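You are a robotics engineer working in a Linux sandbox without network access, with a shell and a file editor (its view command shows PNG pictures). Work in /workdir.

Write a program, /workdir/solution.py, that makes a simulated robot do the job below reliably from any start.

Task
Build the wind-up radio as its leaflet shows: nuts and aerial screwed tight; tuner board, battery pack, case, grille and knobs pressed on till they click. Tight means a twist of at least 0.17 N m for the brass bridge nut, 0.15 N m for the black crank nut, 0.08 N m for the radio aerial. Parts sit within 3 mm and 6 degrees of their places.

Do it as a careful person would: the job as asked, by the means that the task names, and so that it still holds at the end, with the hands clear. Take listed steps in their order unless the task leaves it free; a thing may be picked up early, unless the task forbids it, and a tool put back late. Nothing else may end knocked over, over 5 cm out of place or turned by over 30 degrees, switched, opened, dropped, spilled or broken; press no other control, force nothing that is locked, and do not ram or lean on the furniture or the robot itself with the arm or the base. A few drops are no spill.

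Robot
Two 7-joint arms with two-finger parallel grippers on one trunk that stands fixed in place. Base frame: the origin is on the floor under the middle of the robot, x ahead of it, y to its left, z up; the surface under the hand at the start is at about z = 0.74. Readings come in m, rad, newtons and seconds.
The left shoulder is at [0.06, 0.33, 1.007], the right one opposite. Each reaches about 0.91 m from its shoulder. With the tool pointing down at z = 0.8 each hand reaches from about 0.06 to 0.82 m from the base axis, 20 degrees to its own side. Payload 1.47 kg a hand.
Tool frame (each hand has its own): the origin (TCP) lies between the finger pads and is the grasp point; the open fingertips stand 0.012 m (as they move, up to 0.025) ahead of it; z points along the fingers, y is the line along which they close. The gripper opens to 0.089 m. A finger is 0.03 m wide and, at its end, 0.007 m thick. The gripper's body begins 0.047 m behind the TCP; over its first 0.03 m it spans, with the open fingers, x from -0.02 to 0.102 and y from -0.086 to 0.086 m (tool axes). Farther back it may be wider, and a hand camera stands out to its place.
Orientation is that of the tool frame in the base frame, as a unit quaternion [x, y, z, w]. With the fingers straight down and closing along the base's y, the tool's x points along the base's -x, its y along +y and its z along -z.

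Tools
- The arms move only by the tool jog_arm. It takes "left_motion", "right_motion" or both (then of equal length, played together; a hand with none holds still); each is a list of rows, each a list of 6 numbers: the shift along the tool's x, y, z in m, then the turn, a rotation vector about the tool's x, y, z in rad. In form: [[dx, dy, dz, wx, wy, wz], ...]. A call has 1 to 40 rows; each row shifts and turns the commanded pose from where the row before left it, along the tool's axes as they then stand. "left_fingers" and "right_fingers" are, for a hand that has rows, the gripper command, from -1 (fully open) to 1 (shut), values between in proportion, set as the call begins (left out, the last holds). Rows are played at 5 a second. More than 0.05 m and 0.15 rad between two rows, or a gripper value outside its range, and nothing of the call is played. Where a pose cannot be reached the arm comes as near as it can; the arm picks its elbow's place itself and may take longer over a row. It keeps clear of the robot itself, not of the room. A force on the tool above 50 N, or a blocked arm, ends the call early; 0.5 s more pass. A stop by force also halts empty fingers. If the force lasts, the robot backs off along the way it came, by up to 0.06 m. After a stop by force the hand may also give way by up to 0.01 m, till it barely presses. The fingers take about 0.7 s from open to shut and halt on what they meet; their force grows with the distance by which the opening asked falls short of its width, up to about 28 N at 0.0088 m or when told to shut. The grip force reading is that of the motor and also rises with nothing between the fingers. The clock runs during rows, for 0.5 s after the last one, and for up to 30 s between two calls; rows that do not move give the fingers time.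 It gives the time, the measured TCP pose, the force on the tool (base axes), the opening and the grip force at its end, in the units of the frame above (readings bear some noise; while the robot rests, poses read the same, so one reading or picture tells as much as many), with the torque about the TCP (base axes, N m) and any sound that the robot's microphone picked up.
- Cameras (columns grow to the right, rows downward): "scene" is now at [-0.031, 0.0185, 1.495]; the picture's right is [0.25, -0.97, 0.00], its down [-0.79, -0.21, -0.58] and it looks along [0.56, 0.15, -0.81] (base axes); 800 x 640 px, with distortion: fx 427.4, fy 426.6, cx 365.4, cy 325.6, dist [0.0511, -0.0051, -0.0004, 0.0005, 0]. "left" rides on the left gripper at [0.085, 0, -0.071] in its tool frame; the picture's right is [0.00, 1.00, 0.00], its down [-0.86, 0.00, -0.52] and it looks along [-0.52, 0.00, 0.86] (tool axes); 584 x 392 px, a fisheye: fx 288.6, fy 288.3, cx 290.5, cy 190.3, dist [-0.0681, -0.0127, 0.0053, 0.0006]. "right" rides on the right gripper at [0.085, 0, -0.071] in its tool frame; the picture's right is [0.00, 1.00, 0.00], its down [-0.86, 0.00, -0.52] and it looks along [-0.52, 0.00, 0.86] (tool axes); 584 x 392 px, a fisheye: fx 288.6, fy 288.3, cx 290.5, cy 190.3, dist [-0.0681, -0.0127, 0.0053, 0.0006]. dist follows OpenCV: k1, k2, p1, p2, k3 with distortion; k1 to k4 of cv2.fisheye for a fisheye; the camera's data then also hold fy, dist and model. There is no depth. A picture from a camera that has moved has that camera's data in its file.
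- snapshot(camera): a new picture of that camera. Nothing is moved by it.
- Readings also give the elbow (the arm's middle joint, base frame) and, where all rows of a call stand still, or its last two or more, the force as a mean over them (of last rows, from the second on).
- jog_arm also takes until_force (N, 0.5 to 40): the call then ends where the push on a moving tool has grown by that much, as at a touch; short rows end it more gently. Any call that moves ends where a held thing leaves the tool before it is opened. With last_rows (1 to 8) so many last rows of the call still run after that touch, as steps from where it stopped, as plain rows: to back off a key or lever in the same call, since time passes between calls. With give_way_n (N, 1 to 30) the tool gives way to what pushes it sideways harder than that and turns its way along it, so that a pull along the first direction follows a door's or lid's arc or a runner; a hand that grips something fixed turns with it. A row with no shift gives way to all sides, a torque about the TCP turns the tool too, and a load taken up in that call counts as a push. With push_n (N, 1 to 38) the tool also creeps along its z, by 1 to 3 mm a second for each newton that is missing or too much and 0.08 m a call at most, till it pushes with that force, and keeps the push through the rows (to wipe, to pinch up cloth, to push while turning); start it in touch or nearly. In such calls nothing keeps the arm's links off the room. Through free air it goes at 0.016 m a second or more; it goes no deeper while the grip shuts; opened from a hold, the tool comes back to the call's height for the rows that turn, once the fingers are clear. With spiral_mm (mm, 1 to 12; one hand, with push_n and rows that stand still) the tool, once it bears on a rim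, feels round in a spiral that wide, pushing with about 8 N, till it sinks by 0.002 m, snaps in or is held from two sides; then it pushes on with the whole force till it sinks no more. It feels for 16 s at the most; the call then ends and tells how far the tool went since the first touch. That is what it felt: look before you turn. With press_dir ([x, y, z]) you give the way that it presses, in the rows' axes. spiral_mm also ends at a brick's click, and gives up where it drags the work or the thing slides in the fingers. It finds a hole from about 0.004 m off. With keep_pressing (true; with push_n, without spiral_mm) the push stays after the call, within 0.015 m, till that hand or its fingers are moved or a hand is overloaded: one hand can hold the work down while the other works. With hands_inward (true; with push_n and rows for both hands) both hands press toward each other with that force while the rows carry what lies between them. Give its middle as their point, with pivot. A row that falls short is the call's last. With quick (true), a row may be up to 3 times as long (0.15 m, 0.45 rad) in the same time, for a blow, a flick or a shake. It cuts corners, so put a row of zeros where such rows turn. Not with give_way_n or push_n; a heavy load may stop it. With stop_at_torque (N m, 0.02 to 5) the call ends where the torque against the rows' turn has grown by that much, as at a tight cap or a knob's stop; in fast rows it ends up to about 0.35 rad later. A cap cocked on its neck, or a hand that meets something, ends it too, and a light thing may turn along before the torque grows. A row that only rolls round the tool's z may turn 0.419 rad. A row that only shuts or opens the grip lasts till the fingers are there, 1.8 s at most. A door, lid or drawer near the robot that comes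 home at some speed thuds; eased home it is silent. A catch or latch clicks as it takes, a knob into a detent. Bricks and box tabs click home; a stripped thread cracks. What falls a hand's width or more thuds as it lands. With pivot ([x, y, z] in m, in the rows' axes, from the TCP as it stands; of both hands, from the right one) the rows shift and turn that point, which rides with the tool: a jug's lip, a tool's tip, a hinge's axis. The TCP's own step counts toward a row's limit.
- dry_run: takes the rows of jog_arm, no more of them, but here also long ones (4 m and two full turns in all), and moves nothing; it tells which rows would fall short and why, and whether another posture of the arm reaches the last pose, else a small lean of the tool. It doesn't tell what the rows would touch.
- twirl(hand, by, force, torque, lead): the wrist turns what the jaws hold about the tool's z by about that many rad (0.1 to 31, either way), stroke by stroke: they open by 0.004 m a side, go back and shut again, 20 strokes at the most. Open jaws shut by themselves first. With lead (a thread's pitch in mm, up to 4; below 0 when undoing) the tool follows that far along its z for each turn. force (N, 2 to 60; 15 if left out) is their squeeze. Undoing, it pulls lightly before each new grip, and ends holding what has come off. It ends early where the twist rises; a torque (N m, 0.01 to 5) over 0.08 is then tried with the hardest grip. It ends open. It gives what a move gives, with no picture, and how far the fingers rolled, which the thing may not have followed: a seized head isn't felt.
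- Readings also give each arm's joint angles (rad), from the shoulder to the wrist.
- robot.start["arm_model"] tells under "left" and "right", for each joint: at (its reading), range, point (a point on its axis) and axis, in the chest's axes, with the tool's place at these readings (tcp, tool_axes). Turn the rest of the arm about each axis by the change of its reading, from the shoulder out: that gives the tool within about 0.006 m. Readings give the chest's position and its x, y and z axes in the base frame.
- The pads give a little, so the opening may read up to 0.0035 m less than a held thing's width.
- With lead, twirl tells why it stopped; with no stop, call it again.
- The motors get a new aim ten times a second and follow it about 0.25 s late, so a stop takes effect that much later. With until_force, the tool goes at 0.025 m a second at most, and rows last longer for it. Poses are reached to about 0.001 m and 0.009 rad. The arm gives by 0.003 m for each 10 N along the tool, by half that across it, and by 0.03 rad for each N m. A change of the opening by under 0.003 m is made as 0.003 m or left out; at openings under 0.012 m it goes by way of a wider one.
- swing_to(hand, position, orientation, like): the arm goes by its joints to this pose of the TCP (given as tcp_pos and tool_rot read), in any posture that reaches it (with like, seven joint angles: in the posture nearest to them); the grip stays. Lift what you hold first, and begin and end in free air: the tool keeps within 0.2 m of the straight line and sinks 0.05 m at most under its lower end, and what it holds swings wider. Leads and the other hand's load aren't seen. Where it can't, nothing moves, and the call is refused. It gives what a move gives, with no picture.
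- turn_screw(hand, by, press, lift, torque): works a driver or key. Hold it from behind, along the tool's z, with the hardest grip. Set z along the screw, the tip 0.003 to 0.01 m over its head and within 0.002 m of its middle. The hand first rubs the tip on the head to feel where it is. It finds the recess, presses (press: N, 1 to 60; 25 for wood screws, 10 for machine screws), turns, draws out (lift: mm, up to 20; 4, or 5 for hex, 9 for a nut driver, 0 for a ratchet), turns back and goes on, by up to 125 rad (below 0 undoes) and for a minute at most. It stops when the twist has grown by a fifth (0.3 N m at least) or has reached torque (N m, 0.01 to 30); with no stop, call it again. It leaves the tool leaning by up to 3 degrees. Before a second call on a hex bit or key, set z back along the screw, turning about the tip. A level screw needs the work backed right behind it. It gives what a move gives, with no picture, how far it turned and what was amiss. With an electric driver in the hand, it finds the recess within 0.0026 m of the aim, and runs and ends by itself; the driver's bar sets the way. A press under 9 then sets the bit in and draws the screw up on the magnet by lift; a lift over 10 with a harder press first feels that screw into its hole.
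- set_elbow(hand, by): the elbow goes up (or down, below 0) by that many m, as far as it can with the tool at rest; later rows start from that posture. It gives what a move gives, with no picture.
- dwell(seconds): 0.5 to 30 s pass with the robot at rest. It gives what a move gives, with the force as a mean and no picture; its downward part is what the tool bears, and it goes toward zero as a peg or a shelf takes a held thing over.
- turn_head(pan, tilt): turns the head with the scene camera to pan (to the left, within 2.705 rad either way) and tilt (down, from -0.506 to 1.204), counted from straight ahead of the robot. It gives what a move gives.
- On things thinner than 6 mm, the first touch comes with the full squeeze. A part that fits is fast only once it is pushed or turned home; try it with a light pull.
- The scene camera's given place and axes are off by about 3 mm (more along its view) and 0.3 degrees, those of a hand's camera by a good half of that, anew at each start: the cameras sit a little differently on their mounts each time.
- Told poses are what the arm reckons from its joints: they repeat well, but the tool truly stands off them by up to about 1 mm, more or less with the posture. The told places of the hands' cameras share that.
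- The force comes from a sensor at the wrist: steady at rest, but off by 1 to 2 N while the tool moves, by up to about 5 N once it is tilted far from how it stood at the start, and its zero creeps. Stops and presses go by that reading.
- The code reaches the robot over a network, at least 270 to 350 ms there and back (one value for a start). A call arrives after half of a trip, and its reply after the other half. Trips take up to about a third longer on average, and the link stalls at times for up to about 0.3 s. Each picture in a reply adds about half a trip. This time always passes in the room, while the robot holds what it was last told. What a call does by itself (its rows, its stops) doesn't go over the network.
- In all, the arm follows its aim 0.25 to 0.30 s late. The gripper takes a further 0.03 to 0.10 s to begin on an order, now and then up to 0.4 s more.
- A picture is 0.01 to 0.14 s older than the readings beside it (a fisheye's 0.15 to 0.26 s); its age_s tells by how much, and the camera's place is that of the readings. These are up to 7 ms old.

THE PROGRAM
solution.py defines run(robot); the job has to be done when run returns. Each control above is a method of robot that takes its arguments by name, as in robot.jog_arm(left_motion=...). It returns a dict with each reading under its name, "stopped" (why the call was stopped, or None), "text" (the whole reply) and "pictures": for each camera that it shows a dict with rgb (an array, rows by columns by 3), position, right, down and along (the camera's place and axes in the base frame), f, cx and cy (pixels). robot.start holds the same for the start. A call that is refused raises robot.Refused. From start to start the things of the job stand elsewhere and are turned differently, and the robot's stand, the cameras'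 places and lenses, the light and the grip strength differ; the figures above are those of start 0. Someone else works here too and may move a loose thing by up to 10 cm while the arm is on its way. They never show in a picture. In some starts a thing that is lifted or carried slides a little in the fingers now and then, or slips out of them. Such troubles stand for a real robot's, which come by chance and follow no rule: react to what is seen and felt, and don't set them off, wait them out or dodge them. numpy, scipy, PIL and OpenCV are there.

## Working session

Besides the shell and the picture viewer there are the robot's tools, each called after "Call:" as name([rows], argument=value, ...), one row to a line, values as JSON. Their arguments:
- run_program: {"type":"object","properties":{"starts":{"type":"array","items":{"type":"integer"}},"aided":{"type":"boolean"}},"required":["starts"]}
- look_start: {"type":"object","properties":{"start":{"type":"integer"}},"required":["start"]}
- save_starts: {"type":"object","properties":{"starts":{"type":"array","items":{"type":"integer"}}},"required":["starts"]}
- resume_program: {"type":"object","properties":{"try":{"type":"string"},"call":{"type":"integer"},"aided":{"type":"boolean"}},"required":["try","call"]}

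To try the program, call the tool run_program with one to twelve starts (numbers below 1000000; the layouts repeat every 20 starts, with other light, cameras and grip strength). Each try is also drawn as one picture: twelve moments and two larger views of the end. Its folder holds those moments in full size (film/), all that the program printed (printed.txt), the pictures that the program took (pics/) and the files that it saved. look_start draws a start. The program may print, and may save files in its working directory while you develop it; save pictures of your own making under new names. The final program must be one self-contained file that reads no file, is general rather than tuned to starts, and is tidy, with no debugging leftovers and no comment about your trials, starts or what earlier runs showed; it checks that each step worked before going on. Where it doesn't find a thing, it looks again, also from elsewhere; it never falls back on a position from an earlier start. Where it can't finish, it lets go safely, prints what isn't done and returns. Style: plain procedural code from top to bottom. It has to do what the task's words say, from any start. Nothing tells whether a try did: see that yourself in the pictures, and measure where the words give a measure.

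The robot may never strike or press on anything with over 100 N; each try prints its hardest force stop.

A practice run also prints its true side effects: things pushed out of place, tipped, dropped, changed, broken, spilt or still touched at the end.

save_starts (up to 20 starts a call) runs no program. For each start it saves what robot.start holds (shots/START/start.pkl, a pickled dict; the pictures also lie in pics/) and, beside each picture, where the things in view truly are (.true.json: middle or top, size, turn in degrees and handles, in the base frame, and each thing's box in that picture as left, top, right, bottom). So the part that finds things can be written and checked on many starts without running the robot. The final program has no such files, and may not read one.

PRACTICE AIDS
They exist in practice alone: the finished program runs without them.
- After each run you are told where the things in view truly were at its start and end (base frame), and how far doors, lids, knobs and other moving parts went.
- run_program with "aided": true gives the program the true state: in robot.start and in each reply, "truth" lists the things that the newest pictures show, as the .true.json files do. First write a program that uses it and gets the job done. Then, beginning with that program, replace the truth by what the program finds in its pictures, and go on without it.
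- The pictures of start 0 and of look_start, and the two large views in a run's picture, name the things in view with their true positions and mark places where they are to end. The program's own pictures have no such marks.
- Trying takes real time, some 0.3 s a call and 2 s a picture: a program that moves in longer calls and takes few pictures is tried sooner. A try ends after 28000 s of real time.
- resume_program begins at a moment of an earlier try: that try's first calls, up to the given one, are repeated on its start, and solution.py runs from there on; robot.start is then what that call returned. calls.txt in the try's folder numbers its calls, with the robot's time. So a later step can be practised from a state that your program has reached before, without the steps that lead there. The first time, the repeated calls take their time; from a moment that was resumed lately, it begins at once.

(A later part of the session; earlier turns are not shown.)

```bash
cd /workdir/w; cat src/h_work.py
```

```text
# ---------------------------------------------------------------------------------------------------- handling

CLOSE_REACHES = (10, 7, 5, 3, 2, 2)


def aligned(kind, pose, like):
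    """The pose, which for a round thing is spun to be as near as can be to the other one."""
    turn = (inverse(pose) @ like)[:2, :2]
    return pose @ frame(axes=rot([0, 0, np.arctan2(turn[1, 0] - turn[0, 1], np.trace(turn)) * (kind in ROUND)]))


def refit(job, thing, views, spread):
    """Fits a thing to new pictures, and notes how much of its edges and colours they show."""
    others = [other for other in job.things if other is not thing]
    for view in views:
        study(view, job.table, others)
    screens = screens_near(thing.kind, thing.pose, others)
    thing.pose, thing.share = fit(SHAPES[thing.kind], thing.pose, views, np.array(spread), screens, reaches=CLOSE_REACHES)
    thing.colour = colour(thing, views)


def feel(job, hand, start, goal, force=4.0, slow=0.006):
    """Moves straight to the goal, the last bit slowly, unless it meets something. Tells how far short it ended."""
    way, before = (goal - start)[:3, 3], tool(job, hand)
    near = shifted(goal, -unit(way) * min(slow, length(way)))
    follow(job, hand, start, straight(start, near, 0.02) + straight(near, goal, 2 * MM), until_force=force)
    return length(way) - (tool(job, hand) - before)[:3, 3] @ unit(way)


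def stand_off(thing, goal):
    """How far the tool has to back off from this pose for its fingertips to be clear of the thing."""
    hull = carry(inverse(goal) @ thing.pose, SKINS[thing.kind])
    return max(0.037 - hull[np.abs(hull[:, 0]) < 0.025, 2].min(initial=0.02), 0.018)


def withdraw(job, thing):
    """Opens the fingers and draws them back from the thing."""
    here = tool(job, thing.hand)
    set_fingers(job, thing.hand, thing.width + 2 * GAP)
    move(job, thing.hand, backed(here, stand_off(thing, here)), 0.015)


def pinch(job, thing):
    """Shuts the fingers, and makes sure that they hold the thing."""
    set_fingers(job, thing.hand, 0)
    if abs(opening(job, thing.hand) - thing.width + 1.5 * MM) > 3.5 * MM:
        withdraw(job, thing)
        thing.sure = False
        raise Trouble(f"the fingers didn't close on the {thing.kind} as they should")


def take(job, thing, hand, number, pose):
    """Takes a thing up, after a last look at it from just before the fingers."""
    grip, thing.hand, thing.width = grips(thing.kind).poses[number], hand, grips(thing.kind).widths[number]
    back = stand_off(thing, pose @ grip)
    set_fingers(job, hand, thing.width + 2 * GAP)
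    travel(job, hand, backed(pose @ grip, back))
    view = photograph(job, hand)
    refit(job, thing, [view], [4 * MM, 4 * MM, 0.4 * MM, 0.005, 0.005, 0.08])
    goal = aligned(thing.kind, thing.pose, pose) @ grip
    if thing.share < 0.45 and not credible(thing, -0.5) or length((goal - pose @ grip)[:3, 3]) > 5 * MM:
        thing.sure = False
        raise Trouble(f"the {thing.kind} isn't where it was")
    follow(job, hand, view.tool, [backed(goal, back - 6 * MM)])
    if feel(job, hand, backed(goal, back - 6 * MM), goal, 5.0) > 2.5 * MM:
        withdraw(job, thing)
        thing.sure = False
        raise Trouble(f"the fingers met something on their way to the {thing.kind}")
    error = inverse(tool(job, hand)) @ goal
    pinch(job, thing)
    thing.in_hand = thing.gripped = frame(error[:3, 3] * [1, 0, 1], rot(rotvec(error) * [0, 1, 0])) @ inverse(grip)
    thing.pose, job.held = goal @ inverse(grip), thing
    move(job, hand, raised(tool(job, hand), 0.025), 0.009)


def slides(view):
    """The ways in which a thing may slide and swivel between the fingers, in the tool's frame."""
    pads = np.array([0, 0, tip_reach(view.width) - 8 * MM])
    return np.array([shifted(turned(np.eye(4), [0, swivel, 0], pads), np.array([aside, 0, sink]) * MM)
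                     for aside, sink, swivel in itertools.product(range(-9, 10, 3), range(-6, 13, 3), np.arange(-3, 4) * 0.12)])


def strayed(thing, poses):
    """How unlikely it is that the held thing has come to sit at these poses in the hand."""
    shifts = length(placed(poses, MIDDLES[thing.kind][None])[:, 0] - middle(thing.kind, thing.gripped))
    return shifts / 0.02 + length(Rotation.from_matrix(poses[:, :3, :3] @ thing.gripped[:3, :3].T).as_rotvec()) / 0.5


def sight_load(job, view):
    """Notes how the held thing sits in the fingers, where it may have slid, and that it hides part of the view."""
    thing = job.held
    kind, start = thing.kind, view.tool @ thing.gripped
    study(view, job.table, [other for other in job.things if other is not thing])
    rays = evidence([view], middle(kind, start), RADII[kind] + 0.015, 2500)
    guesses = slides(view) @ thing.gripped
    gain, area = merits(kind, view.tool @ guesses, rays)
    slid = view.tool @ guesses[(gain - 0.3 * area * strayed(thing, guesses)).argmax()]
    roll = 0.003 if kind in ROUND else 0.01
    firm, slack = [MM, 0.5 * MM, 0.5 * MM, 0.003, 0.012, roll], [2 * MM, 0.5 * MM, 3 * MM, 0.003, 0.08, roll]
    poses, shares = map(np.array, zip(*(
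        fit(SHAPES[kind], guess, [view], np.array(spread), axes=view.tool[:3, :3], reaches=CLOSE_REACHES)
        for guess, spread in ((start, firm), (start, slack), (slid, slack)))))
    gain, area = merits(kind, poses, rays)
    thing.scores = gain / (area.mean() + 1e-9) + 5 * shares - strayed(thing, inverse(view.tool) @ poses)
    best = (thing.scores - [0, 0.4, 0.5]).argmax()
    thing.in_hand, thing.share = inverse(view.tool) @ poses[best], shares[best]
    if best:
        thing.gripped = thing.in_hand
    view.screens.append((SHAPES[kind], poses[best]))


def lay_down(job, pose):
    """Puts the held thing down in this pose."""
    thing = job.held
    travel(job, thing.hand, raised(pose, 0.025) @ inverse(thing.in_hand))
    view = photograph(job, thing.hand)
    sight_load(job, view)
    over = raised(pose, 0.02) @ inverse(thing.in_hand)
    follow(job, thing.hand, view.tool, straight(view.tool, over, 0.015))
    feel(job, thing.hand, over, raised(over, -0.023), 3.0, 0.01)
    thing.pose, thing.sure, job.held = tool(job, thing.hand) @ thing.in_hand, False, None
    withdraw(job, thing)
    thing.pose = min(settled(thing.kind, thing.pose, [bottom(thing.kind, pose)]),
                     key=lambda rest: length(rotvec(rest @ inverse(thing.pose))))
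    thing.sure = tilt(pose) < 0.2 and thing.kind in SLANTS


# ---------------------------------------------------------------------------------------------------- the radio


def assembly(job):
    """The solids of the chassis and of all that sits on it, in its frame."""
    offsets = [(thing.kind, raised(thing.step.place, thing.height)[[0, 1, 2, 2], 3]) for thing in job.things if thing.step]
    return np.concatenate([SHAPES["chassis"], *(SHAPES[kind] + np.float32([0, *offset, 0, 0, 0]) for kind, offset in offsets)])


def place_radio(job, pose):
    job.chassis.pose = frame([*pose[:2, 3], TABLE], rot([0, 0, np.arctan2(pose[1, 0], pose[0, 0])]))
    for thing in job.things:
        if thing.step:
            thing.pose = job.chassis.pose @ raised(thing.step.place, thing.height)


def sight_radio(job, view):
    """Where the radio stands as this picture has it. The case in the hand hides it."""
    if job.held and job.held.kind == "case":
        return job.chassis.pose
    spread = np.array([3 * MM, 3 * MM, 0.5 * MM, 0.003, 0.003, 0.02])
    pose, job.chassis.share = max((fit(assembly(job), job.chassis.pose, [view], spread, reaches=reaches)
                                   for reaches in (CLOSE_REACHES, (24, 16, *CLOSE_REACHES))), key=lambda found: found[1])
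    if job.chassis.share < 0.28:
        job.chassis.sure = False
        raise Trouble("the radio isn't where it was")
    place_radio(job, pose)
    return pose


def find_radio(job):
    """Finds the radio anew."""
    kind = "case" if any(thing.kind == "case" and thing.step for thing in job.things) else "chassis"
    others = [thing for thing in job.things if thing is not job.chassis and not thing.step]
    views = look_round(job, job.chassis.pose[:3, 3] + 0.04 * UP, 0.32, 3)
    for view in views:
        study(view, job.table, others)
    claims = offers(kind, views, length(GROUND - job.chassis.pose[:2, 3]) < 0.16, others, 2)
    pose, share = max((fit(assembly(job), start, views, FLAT, reaches=(12, 8, 6, 4, 3, 2))
                       for start in [job.chassis.pose, *(claim.pose for claim in claims)]), key=lambda found: found[1])
    if share < 0.28:
        raise Trouble("the radio wasn't found")
    place_radio(job, pose)
    job.chassis.sure = True


def best_tool(job, tools, hands, width, rise, without=None):
    """Of these poses of the tool, the number of that which one of these hands reaches best, and that hand."""
    ground = terrain(job, without)
    costs = np.array([crowding(job, frame([0, 0, MM]) @ tools, width, ground) + 0.5 * (hand != job.busy)
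                      + 0.15 * (3 - np.trace(tools[:, :3, :3] @ tool(job, hand)[:3, :3].T, axis1=1, axis2=2))
                      + sum(postures(job, hand, frame([0, 0, up]) @ tools, ground)[1] for up in (0, rise)) / 2 for hand in hands])
    if np.isinf(costs.min()):
        raise Trouble("no hand gets to the place on the radio")
    side, number = np.unravel_index(costs.argmin(), costs.shape)
    return number, hands[side]


def line_up(job, place, height):
    """Brings the held part, by sight, to this height over its place on the chassis."""
    thing = job.held
    for _ in range(4):
        view = photograph(job, thing.hand)
        sight_load(job, view)
        seat = frame((sight_radio(job, view) @ place)[:3, 3], job.chassis.pose[:3, :3] @ place[:3, :3])
        pose = view.tool @ thing.in_hand
        error = inverse(raised(seat, height)) @ pose
        if length(error[:2, 3]) < MM and length(rotvec(error)) < 0.02:
            break
        goal = raised(seat, height + np.clip(error[2, 3], 0, 2 * length(error[:2, 3]) - 4 * MM).clip(0)) @ inverse(thing.in_hand)
        follow(job, thing.hand, view.tool, straight(view.tool, goal, 0.015))
    else:
        view.tool = goal
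    follow(job, thing.hand, view.tool, straight(view.tool, raised(seat, height - 2 * MM) @ inverse(thing.in_hand), 0.012))


def height_over(job, place):
    """How high the held part is over its place on the chassis."""
    return (tool(job, job.held.hand) @ job.held.in_hand)[2, 3] - TABLE - place[2, 3]


def push(job, hand, force, **options):
    """Pushes straight down with this force for a while."""
    act(job, "jog_arm", **{f"{hand}_motion": [[0] * 6] * 6}, push_n=force, press_dir=(-tool(job, hand)[2, :3]).tolist(), **options)


def lower(job, step, feel_round):
    """Lowers the held part onto its place: lightly, then firmly, then maybe feeling round. Tells whether it got there."""
    hand, harder = job.held.hand, 0
    for _ in range(8):
        here, before = tool(job, hand), height_over(job, step.place)
        if harder == 0:
            feel(job, hand, here, raised(here, -2 * MM - before), slow=0.006)
        else:
            push(job, hand, 8, **({"spiral_mm": 3} if harder == 2 else {}))
            push(job, hand, 1)
        height = height_over(job, step.place)
        if height < step.slack:
            return True
        harder = 0 if height < before - 1.5 * MM and (harder or height < step.entry - 3 * MM) else harder + 1
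        if harder > 1 + feel_round:
            break
    return False


def put_in(job, step):
    """Sets the held part on its place."""
    thing = job.held
    for attempt in range(3):
        tools = seats(job, step) @ inverse(thing.in_hand)
        number, hand = best_tool(job, tools, [thing.hand], thing.width, step.entry + 0.025)
        travel(job, hand, raised(tools[number], step.entry + 0.025))
        line_up(job, step.place @ spins(step.kind)[number], step.entry + 6 * MM)
        job.clicked = False
        if lower(job, step, feel_round=attempt > 0) or job.clicked:
            thing.step, thing.height, thing.fast = step, max(height_over(job, step.place), 0), False
            job.held = None
            return place_radio(job, job.chassis.pose)
        move(job, hand, raised(tool(job, hand), step.entry + 0.025 - height_over(job, step.place)), 0.008)
    job.chassis.sure = False
    raise Trouble(f"the {thing.kind} didn't go onto its place")


def come_to(job, thing, hand, way, width, short=0.0):
    """Brings the hand, by sight, to a part on the radio: to this pose in the chassis' frame, or so much short of it.

    Gives that pose in the base frame."""
    thing.hand, thing.width, back = hand, width, stand_off(thing, job.chassis.pose @ way)
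    set_fingers(job, hand, width + 2 * GAP * (short == 0))
    travel(job, hand, backed(job.chassis.pose @ way, back))
    view = photograph(job, hand)
    goal = frame((sight_radio(job, view) @ way)[:3, 3], (job.chassis.pose @ way)[:3, :3])
    follow(job, hand, view.tool, [backed(goal, back - 6 * MM)])
    if feel(job, hand, backed(goal, back - 6 * MM), backed(goal, short)) > 2.5 * MM + short:
        withdraw(job, thing)
        thing.sure = False
        raise Trouble(f"the fingers met something on their way to the {thing.kind}")
    return goal


def inspect(job, thing):
    """Looks whether a part that was let go is on its place. If one picture leaves a doubt, it takes more."""
    views = [photograph(job, thing.hand)]
    seat = sight_radio(job, views[0]) @ thing.step.place
    for least, leeway in ((1.5, 0), (0.5, 3 * MM)):
        thing.pose = raised(seat, thing.height)
        refit(job, thing, views, [0.3 * MM, 0.3 * MM, 4 * MM, 0.005, 0.005, 0.05])
        error = inverse(seat) @ thing.pose
        if (thing.colour + 5 * thing.share > least and error[2, 3] < thing.step.slack + leeway
                and (thing.kind in ROUND or abs(rotvec(error)[2]) < 0.08)):
            thing.sure = True
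            return place_radio(job, job.chassis.pose)
        if not leeway:
            views = look_round(job, middle(thing.kind, seat), 0.13 + RADII[thing.kind], 3)
    thing.step, thing.sure = None, False
    raise Trouble(f"the {thing.kind} doesn't sit on its place")


# ---------------------------------------------------------------------------------------------------- making fast

# Where the fingertips press on a part (mm), and the opening for that. On the tuner they stand on its two shafts.
TOPS = {"battery": (0, 0, 49.8, 0), "tuner": (0, 4, 61.3, 38.5), "case": (0, 16.5, 78, 0), "knob": (0, 0, 15.8, 0),
        "grille": (0, 0, 12.8, 0)}
TWISTS = {"brass nut": 0.17, "black nut": 0.15, "aerial": 0.08}
# Grips for turning, in the part's frame, with the tool's origin on its axis, and their widths. The aerial's rod is
# too thin for the full twist, so it is finished by its collar, with the hand leaning past the rod.
TURNING = {"brass nut": (frame([0, 0, 0.03], pointing(0)), 0.024), "black nut": (frame([0, 0, 0.031], pointing(0)), 0.0246),
           "aerial": (frame([0, 0, 0.074], pointing(0)), 0.0056)}
COLLAR = (frame([0, 0, 0.042], pointing(0, -0.61)), 0.0154)
TURNS = {"brass nut": 7.2, "black nut": 7.2, "aerial": 4.4}
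NUDGES = np.linspace(-0.25, 0.25, 6)


def press_home(job, thing, force):
    """Goes slowly down till the push has grown to this force."""
    move(job, thing.hand, raised(tool(job, thing.hand), -thing.height - 0.016), 1.5 * MM, until_force=force)


def press(job, thing, in_fingers):
    """Presses a part home: as it is held, and if no click is heard, with the fingertips and more force."""
    if in_fingers:
        if not job.clicked:
            press_home(job, thing, 26)
        thing.fast, thing.height = job.clicked, 0.0
        withdraw(job, thing)
        inspect(job, thing)
    if not thing.fast:
        x, y, z, width = np.array(TOPS[thing.kind]) * MM
        top = frame([x, y, z + tip_reach(width)], pointing(np.pi / 2))
        turns = spins(thing.kind) if thing.kind in ROUND else np.eye(4)[None]
        ways = thing.step.place @ np.concatenate([turns @ top, turns @ top @ frame(axes=rot(np.pi * UP))])
        number, hand = best_tool(job, job.chassis.pose @ ways, HANDS, width, 0.06, thing)
        goal = come_to(job, thing, hand, ways[number], width, thing.step.slack)
        job.clicked = False
        press_home(job, thing, 33)
        home = job.clicked or (tool(job, hand) - goal)[2, 3] < 2 * MM
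        move(job, hand, raised(goal, 0.025), 0.01)
        set_fingers(job, hand, 0.05)
        inspect(job, thing)
        thing.fast = home


def best_arc(job, thing, grip, width, widest):
    """For turning a part on the radio by this grip: the hand, its middle pose in the chassis' frame, and how far it
    may turn to either side, at most by so many twelfths of a half turn."""
    ways, ground, arcs = thing.step.place @ spins(thing.kind) @ grip, terrain(job, thing), []
    tools = job.chassis.pose @ ways
    room, over = crowding(job, tools, width, ground), frame(0.04 * UP) @ backed(tools, stand_off(thing, tools[0]))
    for hand in HANDS:
        joints, strain = postures(job, hand, tools, ground)
        leap = np.abs(joints - np.roll(joints, 1, 0)).max(1) > 0.9
        cost = np.where(leap, np.inf, room + strain)
        coming = np.minimum(postures(job, hand, over, ground)[1], 8) + 0.5 * (hand != job.busy) + 0.3 * job.random.random(len(ways))
        for half in range(1, widest + 1):
            worst = np.max([np.roll(cost, by) for by in range(-half, half + 1)], 0) + coming + 6 / half
            arcs.append((worst.min(), hand, ways[worst.argmin()], half * np.pi / 12))
    cost, *arc = min(arcs, key=lambda arc: arc[0])
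    if np.isinf(cost):
        raise Trouble(f"no hand has room to turn the {thing.kind}")
    return arc


def clockwise(pose, angle):
    return turned(pose, -angle * UP, pose[:3, 3])


def roll(job, hand, centre, angle, width=None, **options):
    """Sets the fingers, if a width is given, and turns the hand till it stands this far clockwise of the centre pose.

    Gives the twist against a clockwise turn that the wrist then reads."""
    before = rotvec(centre @ inverse(tool(job, hand)))[2]
    start = clockwise(centre, before)
    poses = straight(start, clockwise(centre, angle), yaw=before - angle, turn=0.41 if centre[2, 2] < -0.999 else 0.14)
    follow(job, hand, start, [start] * (width is not None) + poses, width, **options)
    return job.reading[f"{hand}_ft_torque"][2]


def take_hold(job, thing, grip, width, widest):
    """Sets open fingers about a part that is to be turned. Gives the tool's pose, and its play to either side."""
    hand, way, half = best_arc(job, thing, grip, width, widest)
    centre = come_to(job, thing, hand, way, width)
    while half > 0.3 and not in_reach(job, hand, centre, [clockwise(centre, side * half) for side in (-1, 0, 1)]):
        half -= np.pi / 12
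    return centre, half


def wind(job, thing, centre, half):
    """Runs a part down, stroke by stroke, till the twist rises or the thread must be at its end."""
    for _ in range(int(TURNS[thing.kind] * np.pi / half) + 1):
        roll(job, thing.hand, centre, -half, thing.width + 2 * GAP)
        roll(job, thing.hand, centre, half, 0, stop_at_torque=0.18)
        if job.reading["stopped"]:
            break
    thing.height = 0.0
    place_radio(job, job.chassis.pose)


def tighten(job, thing, centre):
    """Turns on in small nudges, for as long as the part resists. Tells whether more than the twist that is asked for
    was felt again and again. What the wrist reads with open fingers is taken off."""
    hand, wanted, twists = thing.hand, TWISTS[thing.kind], []
    for _ in range(6):
        idle = [roll(job, hand, centre, angle, thing.width + 2 * GAP) for angle in NUDGES[[-1, 0]]]
        pinch(job, thing)
        for angle, zero in zip(NUDGES[1:], np.linspace(*idle[::-1], len(NUDGES))[1:]):
            twists.append(roll(job, hand, centre, angle) - zero)
            if sum(twist > wanted for twist in twists) >= 4:
                return True
        if len(twists) >= 10 and max(twists[-10:]) < 0.5 * wanted:
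            break
    return False


def screw(job, thing, in_fingers):
    """Runs a part down its thread and tightens it."""
    if in_fingers:
        withdraw(job, thing)
        inspect(job, thing)
    centre, half = take_hold(job, thing, *TURNING[thing.kind], 6)
    wind(job, thing, centre, half)
    if thing.kind == "aerial":
        withdraw(job, thing)
        centre, _ = take_hold(job, thing, *COLLAR, 1)
    tight = tighten(job, thing, centre)
    withdraw(job, thing)
    inspect(job, thing)
    thing.fast = tight
```

```bash
cd /workdir/w; cat src/d_find.py
```

```text
# ---------------------------------------------------------------------------------------------------- finding

CELL = 2 * MM
CORNER = np.array([-0.1, -0.9])
GROUND = np.stack(np.meshgrid(np.arange(620), np.arange(1000), indexing="ij"), -1) * CELL + CORNER
FURNISHINGS = ("chassis", "case", "rack", "leaflet")
AERIAL_IN_RACK = frame([0.1, 0.052, 5 * MM])
LEAFLET_LEAN = np.radians(60)
FLAT = np.array([8 * MM, 8 * MM, 0.5 * MM, 1e-4, 1e-4, 0.1])
TWINS = {"chassis": [2], "case": [2], "rack": [2], "bridge": [2], "tuner": [2]}
TELLTALES = {"drum": ["grey", "brass"], "speaker": ["black", "steel"], "dynamo": ["black", "steel", "brass"],
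             "aerial": ["black"], "tuner": ["green", "brass"]}
# The ways in which a thing rests on a flat top, as turns in degrees about its x and y.
RESTS = {"dynamo": [(0, 90), (0, 128), (0, 180)], "red gear": [(0, 64), (0, 180)], "drum": [(0, 105)],
         "cream gear": [(0, 46), (0, 125), (0, 180)], "spacer": [(0, 90)], "speaker": [(0, 74), (0, 180)],
         "knob": [(0, 90), (0, 180)], "brass nut": [(0, 90), (0, 180)], "black nut": [(0, 90), (0, 180)],
         "grille": [(0, 180)], "aerial": [(0, 93)], "crank": [(90, 0), (-90, 0), (0, 160)],
         "tuner": [(109, 0), (-101, 0), (90, 0), (0, 90), (0, -90)], "battery": [(0, 90), (90, 0), (0, 180)], "bridge": [(90, 0)]}


def cells(points):
    index = np.rint((points[..., :2] - CORNER) / CELL).astype(int)
    return np.clip(index[..., 0], 0, GROUND.shape[0] - 1), np.clip(index[..., 1], 0, GROUND.shape[1] - 1)


def shades(view):
    """Brightness, redness and blueness of the view's rays, as logarithms beside those of the bare table near them."""
    rgb = cv2.GaussianBlur(view.rgb, (0, 0), 0.7)[::2, ::2]
    mix = np.array([[1 / 3, 1 / 3, 1 / 3], [1, -1, 0], [0, -1, 1]], np.float32).T
    logs = np.log(rgb + 0.02)[::2, ::2]
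    bare = ((view.stuff == STUFFS.index("table")) & (view.depth > 0)).reshape(view.size)[::2, ::2, None]
    table = np.log([0.66, 0.58, 0.44])
    for step, spread in enumerate([*np.linspace([0.3, 0.12, 0.15], [0.2, 0.03, 0.04], 5),
                                   *np.linspace([0.2, 0.03, 0.035], [0.1, 0.025, 0.03], 4)]):
        weight = bare * np.exp(-0.5 * length((logs - table) @ mix / spread) ** 2)[..., None]
        sums = np.concatenate([weight * logs, weight], -1).astype(np.float32)
        sums = sums.mean((0, 1)) if step < 5 else cv2.GaussianBlur(sums, (0, 0), 31 - 3 * step)
        table = (sums[..., :3] + 0.01 * table) / (sums[..., 3:] + 0.01)
    table = cv2.resize(np.exp(table).astype(np.float32) - 0.02, view.size[::-1])
    return (np.log(rgb / table + 0.12) @ mix).reshape(-1, 3)


def colour_odds(shade):
    """For each shade and each stuff, how well they go together."""
    odds = []
    for rows in COLOURS.values():
        rows = np.array(rows, np.float32) / 100
        spread = rows[:, [4, 5, 5]]
        apart = sum(((shade[:, i, None] - rows[:, i + 1]) / spread[:, i]) ** 2 for i in range(3))
        odds.append((1 + apart / 8) ** -5.5 @ (rows[:, 0] / spread.prod(1)))
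    return np.stack(odds, 1) + 1


def blank(view, rays, spread):
    view.depth[cv2.dilate(np.uint8(rays).reshape(view.size), np.ones((spread, spread))).ravel() > 0] = 0


def paint(view, kind, pose):
    """Notes in the view which of its rays this thing accounts for. The leaflet's pictures count for nothing."""
    if kind == "leaflet":
        blank(view, np.isfinite(cast_at(SHAPES[kind], pose, view.eye, view.lines)[0]), 9)
        foot = (view.eye[:2] + view.lines[:, :2] * view.depth[:, None] - pose[:2, 3]) @ unit(pose[:2, :2].T).T
        return blank(view, (np.abs(foot[:, 0]) < 0.225) & (foot[:, 1] > -0.075) & (view.stuff == STUFFS.index("table")), 3)
    way = middle(kind, pose) - view.eye
    cone = np.sqrt(1 - (RADII[kind] / length(way)) ** 2) if length(way) > RADII[kind] else -1
    rays = np.flatnonzero((view.lines @ unit(way) > cone) & (view.depth > 0))
    distance, stuff = cast_at(SHAPES[kind], pose, view.eye, view.lines[rays])
    front = distance < view.depth[rays]
    view.depth[rays[front]] = distance[front]
    view.stuff[rays[front]] = stuff[front]


def study(view, table, things):
    """Casts a ray through every second pixel, and notes what is known to lie there and what the colour says."""
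    places = np.stack(np.meshgrid(np.arange(0.0, view.rgb.shape[1], 2), np.arange(0.0, view.rgb.shape[0], 2)), -1)
    view.size, places = places.shape[:2], places.reshape(-1, 2)
    view.lines = sight_lines(view, places).astype(np.float32)
    view.depth = (TABLE - 5 * MM - view.eye[2]) / np.minimum(view.lines[:, 2], -0.01)
    on_table = table[cells(view.eye + view.lines * view.depth[:, None])]
    view.stuff = np.where(on_table, STUFFS.index("table"), STUFFS.index("room"))
    view.depth[~on_table] = 1
    view.depth[~in_picture(view, places)] = 0
    for screen in view.screens:
        blank(view, np.isfinite(cast_at(*screen, view.eye, view.lines)[0]), 3)
    for thing in things:
        paint(view, thing.kind, thing.pose)
    shade = shades(view)
    steepness = cv2.morphologyEx(shade.reshape(*view.size, 3), cv2.MORPH_GRADIENT, cv2.getStructuringElement(1, (3, 3)))
    view.odds, view.purity = colour_odds(shade), 0.2 + 0.8 / (1 + (length(steepness).ravel() / 0.35) ** 2)


def gains(view, rays=slice(None), stuffs=slice(None)):
    """How much better each stuff would explain these rays' colours than what is known to lie there, or anything.

    Steel may mirror any colour, so little speaks against it."""
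    odds = view.odds[rays]
    others = np.take_along_axis(odds, view.stuff[rays, None], 1) + 0.5 * odds.mean(1, keepdims=True)
    least = np.float32([-0.5 if stuff == "steel" else -2.5 for stuff in STUFFS])
    return np.clip(np.log(odds[:, stuffs] / others), least[stuffs], 2.5)


def from_above(views, values, height):
    """The mean of the views' values (one for each ray) over every second cell of the ground."""
    total = weight = 1e-9
    for view, value in zip(views, values):
        if getattr(view, "height", None) != height:
            points = np.insert(GROUND[::2, ::2], 2, TABLE + height, -1)
            view.height, view.ground = height, pixels(view, points) / 2
            view.nearness = in_picture(view, 2 * view.ground) / length(points - view.eye) ** 4
        seen = (view.depth > 0).astype(np.float32)
        both = sample(np.stack([seen * value, seen], 1).reshape(*view.size, 2).astype(np.float32), view.ground)
        total, weight = total + both[..., 0] * view.nearness, weight + both[..., 1] * view.nearness
    return total / (weight + 1)


def find_table(views):
    """The cells of the ground that the table top covers."""
    for view in views:
        study(view, (GROUND[..., 0] > 0.25) & (length(GROUND) < 0.9), [])
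    likeness = [np.log(view.odds[:, STUFFS.index("table")] / view.odds[:, STUFFS.index("room")]) for view in views]
    top = cv2.morphologyEx(np.uint8(from_above(views, likeness, 0) > 1), cv2.MORPH_OPEN, np.ones((7, 7)))
    outline = max(cv2.findContours(top, cv2.RETR_EXTERNAL, cv2.CHAIN_APPROX_NONE)[0], key=cv2.contourArea)
    return cv2.fillConvexPoly(np.zeros(GROUND.shape[:2], np.uint8), 2 * cv2.convexHull(outline), 1) > 0


def open_ground(table, leaflet):
    """Where on the ground loose things are looked for: not at the table's far edges, nor behind the leaflet."""
    rows, columns = np.nonzero(table)
    allowed = np.zeros_like(table)
    allowed[max(rows.min() - 10, 0):rows.max() - 30, columns.min() + 12:columns.max() - 30] = True
    if leaflet:
        across, along = np.moveaxis((GROUND - leaflet.pose[:2, 3]) @ unit(leaflet.pose[:2, :2].T).T, -1, 0)
        allowed &= (np.abs(across) > 0.225 + np.maximum(along, 0) / 2) | (along < -0.085)
    return allowed


def likely_places(kind, views, allowed, count):
    """The places on the ground where most unexplained colour of this kind of thing shows."""
    stuffs = [STUFFS.index(stuff) for stuff in TELLTALES.get(kind, [STUFFS[int(SHAPES[kind][0, 7])]])]
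    votes = from_above(views, [np.maximum(gains(view, stuffs=stuffs).max(1), -0.1) * view.purity * (
        (view.stuff != STUFFS.index("room")) | (kind == "tuner")) for view in views], 0.018)
    reach = np.sort(np.ptp(HULLS[kind], axis=0))[1] / (6 * CELL)
    votes = cv2.GaussianBlur(votes, (0, 0), reach) - cv2.GaussianBlur(np.maximum(votes, 0), (0, 0), 2.5 * reach)
    votes *= allowed[::2, ::2]
    votes[votes < widened(votes, max(2 * reach, 5) * CELL)] = 0
    best = np.argsort(-votes.ravel())[:count]
    return GROUND[::2, ::2].reshape(-1, 2)[best[votes.ravel()[best] > max(votes.max() / (2 * count), 0)]]


def evidence(views, centre, radius, count):
    """About count rays that pass near the centre: their starts, directions, depths, gains and the areas they stand for."""
    bundles = []
    for view in views:
        way = centre - view.eye
        rays = np.flatnonzero(view.lines @ unit(way) > length(way) / np.hypot(length(way), 1.1 * radius))
        seen = np.sum(view.depth[rays] > 0) * (2 * length(way) / view.focus[0] / radius) ** 2 / np.pi
        bundles.append((min(seen, 1) ** 2 / length(way), view, rays[view.depth[rays] > 0], length(way)))
    bundles = [bundle for bundle in sorted(bundles, key=lambda bundle: -bundle[0])[:4] if len(bundle[2])]
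    columns = []
    for _, view, rays, distance in bundles:
        some = np.random.default_rng(0).permutation(rays)[:count // len(bundles)]
        area = (2 * distance / view.focus[0]) ** 2 * len(rays) / len(some) / len(bundles)
        columns.append((np.tile(view.eye, (len(some), 1)), view.lines[some], view.depth[some], gains(view, some),
                        area * view.purity[some]))
    return [np.concatenate(column).astype(np.float32) for column in zip(*columns)]


def merits(kind, poses, rays):
    """For each pose, the gain summed over the area that the thing would cover, and that area."""
    if not rays:
        return np.zeros(len(poses)), np.zeros(len(poses))
    starts, directions, depths, gain, areas = rays
    poses = poses.astype(np.float32)
    distance, stuff = cast(SHAPES[kind], (starts - poses[:, None, :3, 3]) @ poses[:, :3, :3], directions @ poses[:, :3, :3])
    covered = (distance < depths + 3 * MM) * areas
    return (covered * gain[np.arange(len(gain)), stuff]).sum(1), covered.sum(1)


def rests(kind):
    return rot(np.radians([(x, y, 0) for x, y in [(0, 0), *RESTS.get(kind, [])]]))


def attitudes(kind):
    """A spread of the ways in which this kind of thing may lie."""
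    if kind == "leaflet":
        return np.array([rot([0, 0, yaw - np.pi / 2]) @ rot([LEAFLET_LEAN, 0, 0]) for yaw in np.linspace(-0.4, 0.4, 9)])
    return np.array([rot([0, 0, yaw]) @ rest for rest in rests(kind) for yaw in np.linspace(
        0, 2 * np.pi, 4 if kind in ROUND and abs(rest[2, 2]) > 0.99 else 16, endpoint=False)])


def poses_at(kind, axes, places):
    """Poses with these axes, and with the middle over and the lowest point as high as these places."""
    hull = HULLS[kind] - MIDDLES[kind]
    poses = np.tile(np.eye(4), (len(axes), 1, 1))
    poses[:, :3, :3] = axes
    poses[:, :3, 3] = places - axes @ MIDDLES[kind] - np.outer((axes[:, 2] @ hull.T).min(1), UP)
    return poses


def search(kind, views, place):
    """The few poses that suit the colours best for a thing that lies about here, by trial and selection."""
    random = np.random.default_rng(1)
    slim = np.ptp(HULLS[kind], axis=0).max() > 0.06
    rays = evidence(views, place + UP * min(RADII[kind], 0.03) * 0.6, (1.5 if slim else 1.3) * RADII[kind] + 6 * MM,
                    2000 if slim else 700)
    axes = attitudes(kind)
    places = place + axes @ MIDDLES[kind] * [1, 1, 0] * (kind == "tuner")
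    loose = kind not in FURNISHINGS
    for size, keep in zip((1, 0.8, 0.6, 0.45, 0.3, 0.2, 0.12), (32, 16, 10, 6, 4, 3, 3)):
        brood = (len(axes), max((150 if loose else 70) // len(axes), 3))
        scatter = size * random.normal(size=(6, *brood)) * (np.arange(brood[1]) > 0)
        scatter[[2, 3, 4]] *= loose * (size < 1) * (random.random(brood) < 0.5)
        moves = scatter[:3].transpose(1, 2, 0) * [0.25 * RADII[kind], 0.25 * RADII[kind], 6 * MM]
        turns = scatter[3:].transpose(1, 2, 0) * [0.3, 0.3, 0.25]
        axes = (rot(turns.reshape(-1, 3)).reshape(*brood, 3, 3) @ axes[:, None]).reshape(-1, 3, 3)
        places = (places[:, None] + moves).reshape(-1, 3)
        merit = merits(kind, poses_at(kind, axes, places), rays)[0].reshape(brood)
        best = (merit.argmax(1) + np.arange(brood[0]) * brood[1])[np.argsort(-merit.max(1))[:keep]]
        axes, places = axes[best], places[best]
    return poses_at(kind, axes, places), merit.max()


def heights(things, margin=0):
    """How high each cell of the ground is built up."""
    top = np.full(GROUND.shape[:2], TABLE, np.float32)
    for thing in things:
        (left, right), (low, high) = cells(np.percentile(carry(thing.pose, HULLS[thing.kind]), [0, 100], axis=0))
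        patch = np.s_[max(left - 1, 0):right + 2, max(low - 1, 0):high + 2]
        drop = cast_at(SHAPES[thing.kind], thing.pose, np.insert(GROUND[patch], 2, 1.5, -1), -UP)[0]
        top[patch] = np.maximum(top[patch], 1.5 - drop)
        points = carry(thing.pose, HULLS[thing.kind])
        np.maximum.at(top, cells(points), points[:, 2].astype(np.float32))
    return widened(top, margin)


def widened(field, margin):
    size = 2 * int(round(margin / CELL)) + 1
    return cv2.dilate(field, cv2.getStructuringElement(cv2.MORPH_ELLIPSE, (size, size)))


def settled(kind, pose, floors):
    """The pose tipped into the nearest ways of resting, each set on the nearest floor."""
    ups = rests(kind)[:, 2]
    if kind in ROUND:
        ups = ups @ rot([0, 0, np.arctan2(pose[2, 1], pose[2, 0]) + np.pi]).T
    poses = []
    for up in ups[sorted({0, *np.argsort(-ups @ pose[2, :3])[:2]})]:
        axis = np.cross(pose[:3, :3] @ up, UP) + 1e-9 * pose[:3, 0] * [1, 1, 0]
        angle = np.arctan2(length(axis), up @ pose[2, :3])
        if angle < 1.2 or up[2] > 0.99:
            level = turned(pose, unit(axis) * angle, middle(kind, pose))
            poses.append(raised(level, min(np.subtract(floors, bottom(kind, level)), key=abs)))
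    return poses


def screens_near(kind, pose, others):
    """The solids and poses of those other things that may hide part of this one."""
    return [(SHAPES[other.kind], other.pose) for other in others
            if length(middle(other.kind, other.pose) - middle(kind, pose)) < RADII[other.kind] + RADII[kind] + 0.05]


def refine(kind, pose, views, others):
    """Fits a roughly known pose to the edges, and settles it on a floor where that fits as well.

    Gives the thing, with its merit and the share of its edges that were found."""
    centre = middle(kind, pose)
    rays = evidence(views, centre, RADII[kind] + 5 * MM, 4000)
    views = sorted((view for view in views if in_picture(view, pixels(view, centre))),
                   key=lambda view: length(view.eye - centre))[:5]
    screens = screens_near(kind, pose, others)
    starts = [pose] + [turned(pose, np.pi * pose[:3, axis], centre) for axis in TWINS.get(kind, [])]
    if kind == "leaflet" or not views:
        tries = [(pose, 0.5 * bool(kind == "leaflet"), 1)]
    elif kind in FURNISHINGS:
        tries = [(*fit(SHAPES[kind], start, views, FLAT, screens, reaches=(12, 8, 6, 4, 3, 2)), 1) for start in starts]
    else:
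        tries = []
        for start in starts:
            tries.append((*fit(SHAPES[kind], start, views, np.array([5 * MM] * 3 + [0.2] * 3), screens), 1))
            for level in settled(kind, tries[-1][0], floors_at(kind, centre, others)):
                tries.append((*fit(SHAPES[kind], level, views, FLAT, screens, reaches=(6, 4, 3, 2, 2)),
                              1.3 if tilt(level) < 0.01 else 1.15))
    poses, shares, bonus = map(np.array, zip(*tries))
    gain, area = merits(kind, poses, rays)
    merit = (gain + 5 * area * (shares - 0.35)) * bonus
    best = merit.argmax()
    return SimpleNamespace(kind=kind, pose=poses[best], merit=merit[best], share=shares[best],
                           colour=gain[best] / (area[best] + 1e-9), step=None, sure=False)


def floors_at(kind, place, others):
    """The heights on which a thing may rest about here: the table, the radio, or the rack's top, rails or holes.

    The tuner may also lie on its side with its board hanging over the table's edge."""
    for under in sorted((other for other in others if other.kind in ("rack", "chassis", "case")), key=lambda other: other.kind):
        _, _, _, _, top, *halves, _ = SHAPES[under.kind][0]
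        if kind not in FURNISHINGS and (np.abs((place[:2] - under.pose[:2, 3]) @ under.pose[:2, :2]) < halves).all():
            steps = {"bridge": [0, 11.7], "speaker": [0, -9.3], "aerial": [0, -9.3]} if under.kind == "rack" else {}
            return under.pose[2, 3] + top + MM * np.array(steps.get(kind, [0]))
    return [TABLE, TABLE - 12.3 * MM] if kind == "tuner" else [TABLE]


def offers(kind, views, allowed, others, count):
    """What the views offer as a thing of this kind at so many of its likeliest places."""
    trials = [search(kind, views, np.append(place, floor)) for place in likely_places(kind, views, allowed, count)
              for floor in floors_at(kind, place, others)]
    least = max([merit for _, merit in trials] + [0]) / 4 - 2e-5
    return [refine(kind, poses[0], views, others) for poses, merit in trials if merit > least]


def colour(thing, views):
    """How well the colours speak for the thing, given what is already known to lie there."""
    gain, area = merits(thing.kind, thing.pose[None], evidence(views, middle(thing.kind, thing.pose), RADII[thing.kind], 3000))
    return gain[0] / (area[0] + 1e-9)


def overlap(thing, other):
    """Whether two things would be well inside each other."""
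    if length(middle(thing.kind, thing.pose) - middle(other.kind, other.pose)) > RADII[thing.kind] + RADII[other.kind]:
        return False
    return any(np.mean(clearance(SHAPES[outer.kind], carry(inverse(outer.pose) @ inner.pose, HULLS[inner.kind])) < -MM) > 0.06
               or clearance(SHAPES[outer.kind], carry(inverse(outer.pose), middle(inner.kind, inner.pose))) < -MM
               for inner, outer in ((thing, other), (other, thing)))


def identify(kinds, views, allowed, things, count, hints=()):
    """Adds to the things those of these kinds that the views show. Where two claim one place, the better fit has it.

    hints are kinds and poses that are worth a try. Gives the kinds that are still missing."""
    kinds = list(kinds)
    claims = [claim for kind in dict.fromkeys(kinds) for claim in offers(kind, views, allowed, things, count)]
    claims += [refine(kind, pose, views, things) for kind, pose in hints if kind in kinds]
    for claim in sorted(claims, key=lambda claim: -claim.merit):
        if (claim.kind in kinds and credible(claim) and colour(claim, views) > min(claim.colour / 2, claim.colour) - 0.1
                and not any(overlap(claim, other) for other in things if other.kind not in FURNISHINGS and not other.step)):
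            kinds.remove(claim.kind)
            things.append(claim)
            for view in views:
                paint(view, claim.kind, claim.pose)
    return kinds


def credible(thing, margin=0.0):
    """Whether enough of a thing's colours and edges were seen. Wood and steel show few of either."""
    least = {"rack": 2.4, "aerial": 2.4, "dynamo": 2.6}.get(thing.kind, 3.3)
    return thing.share > 0.2 and thing.colour + 5 * thing.share > least + margin
```

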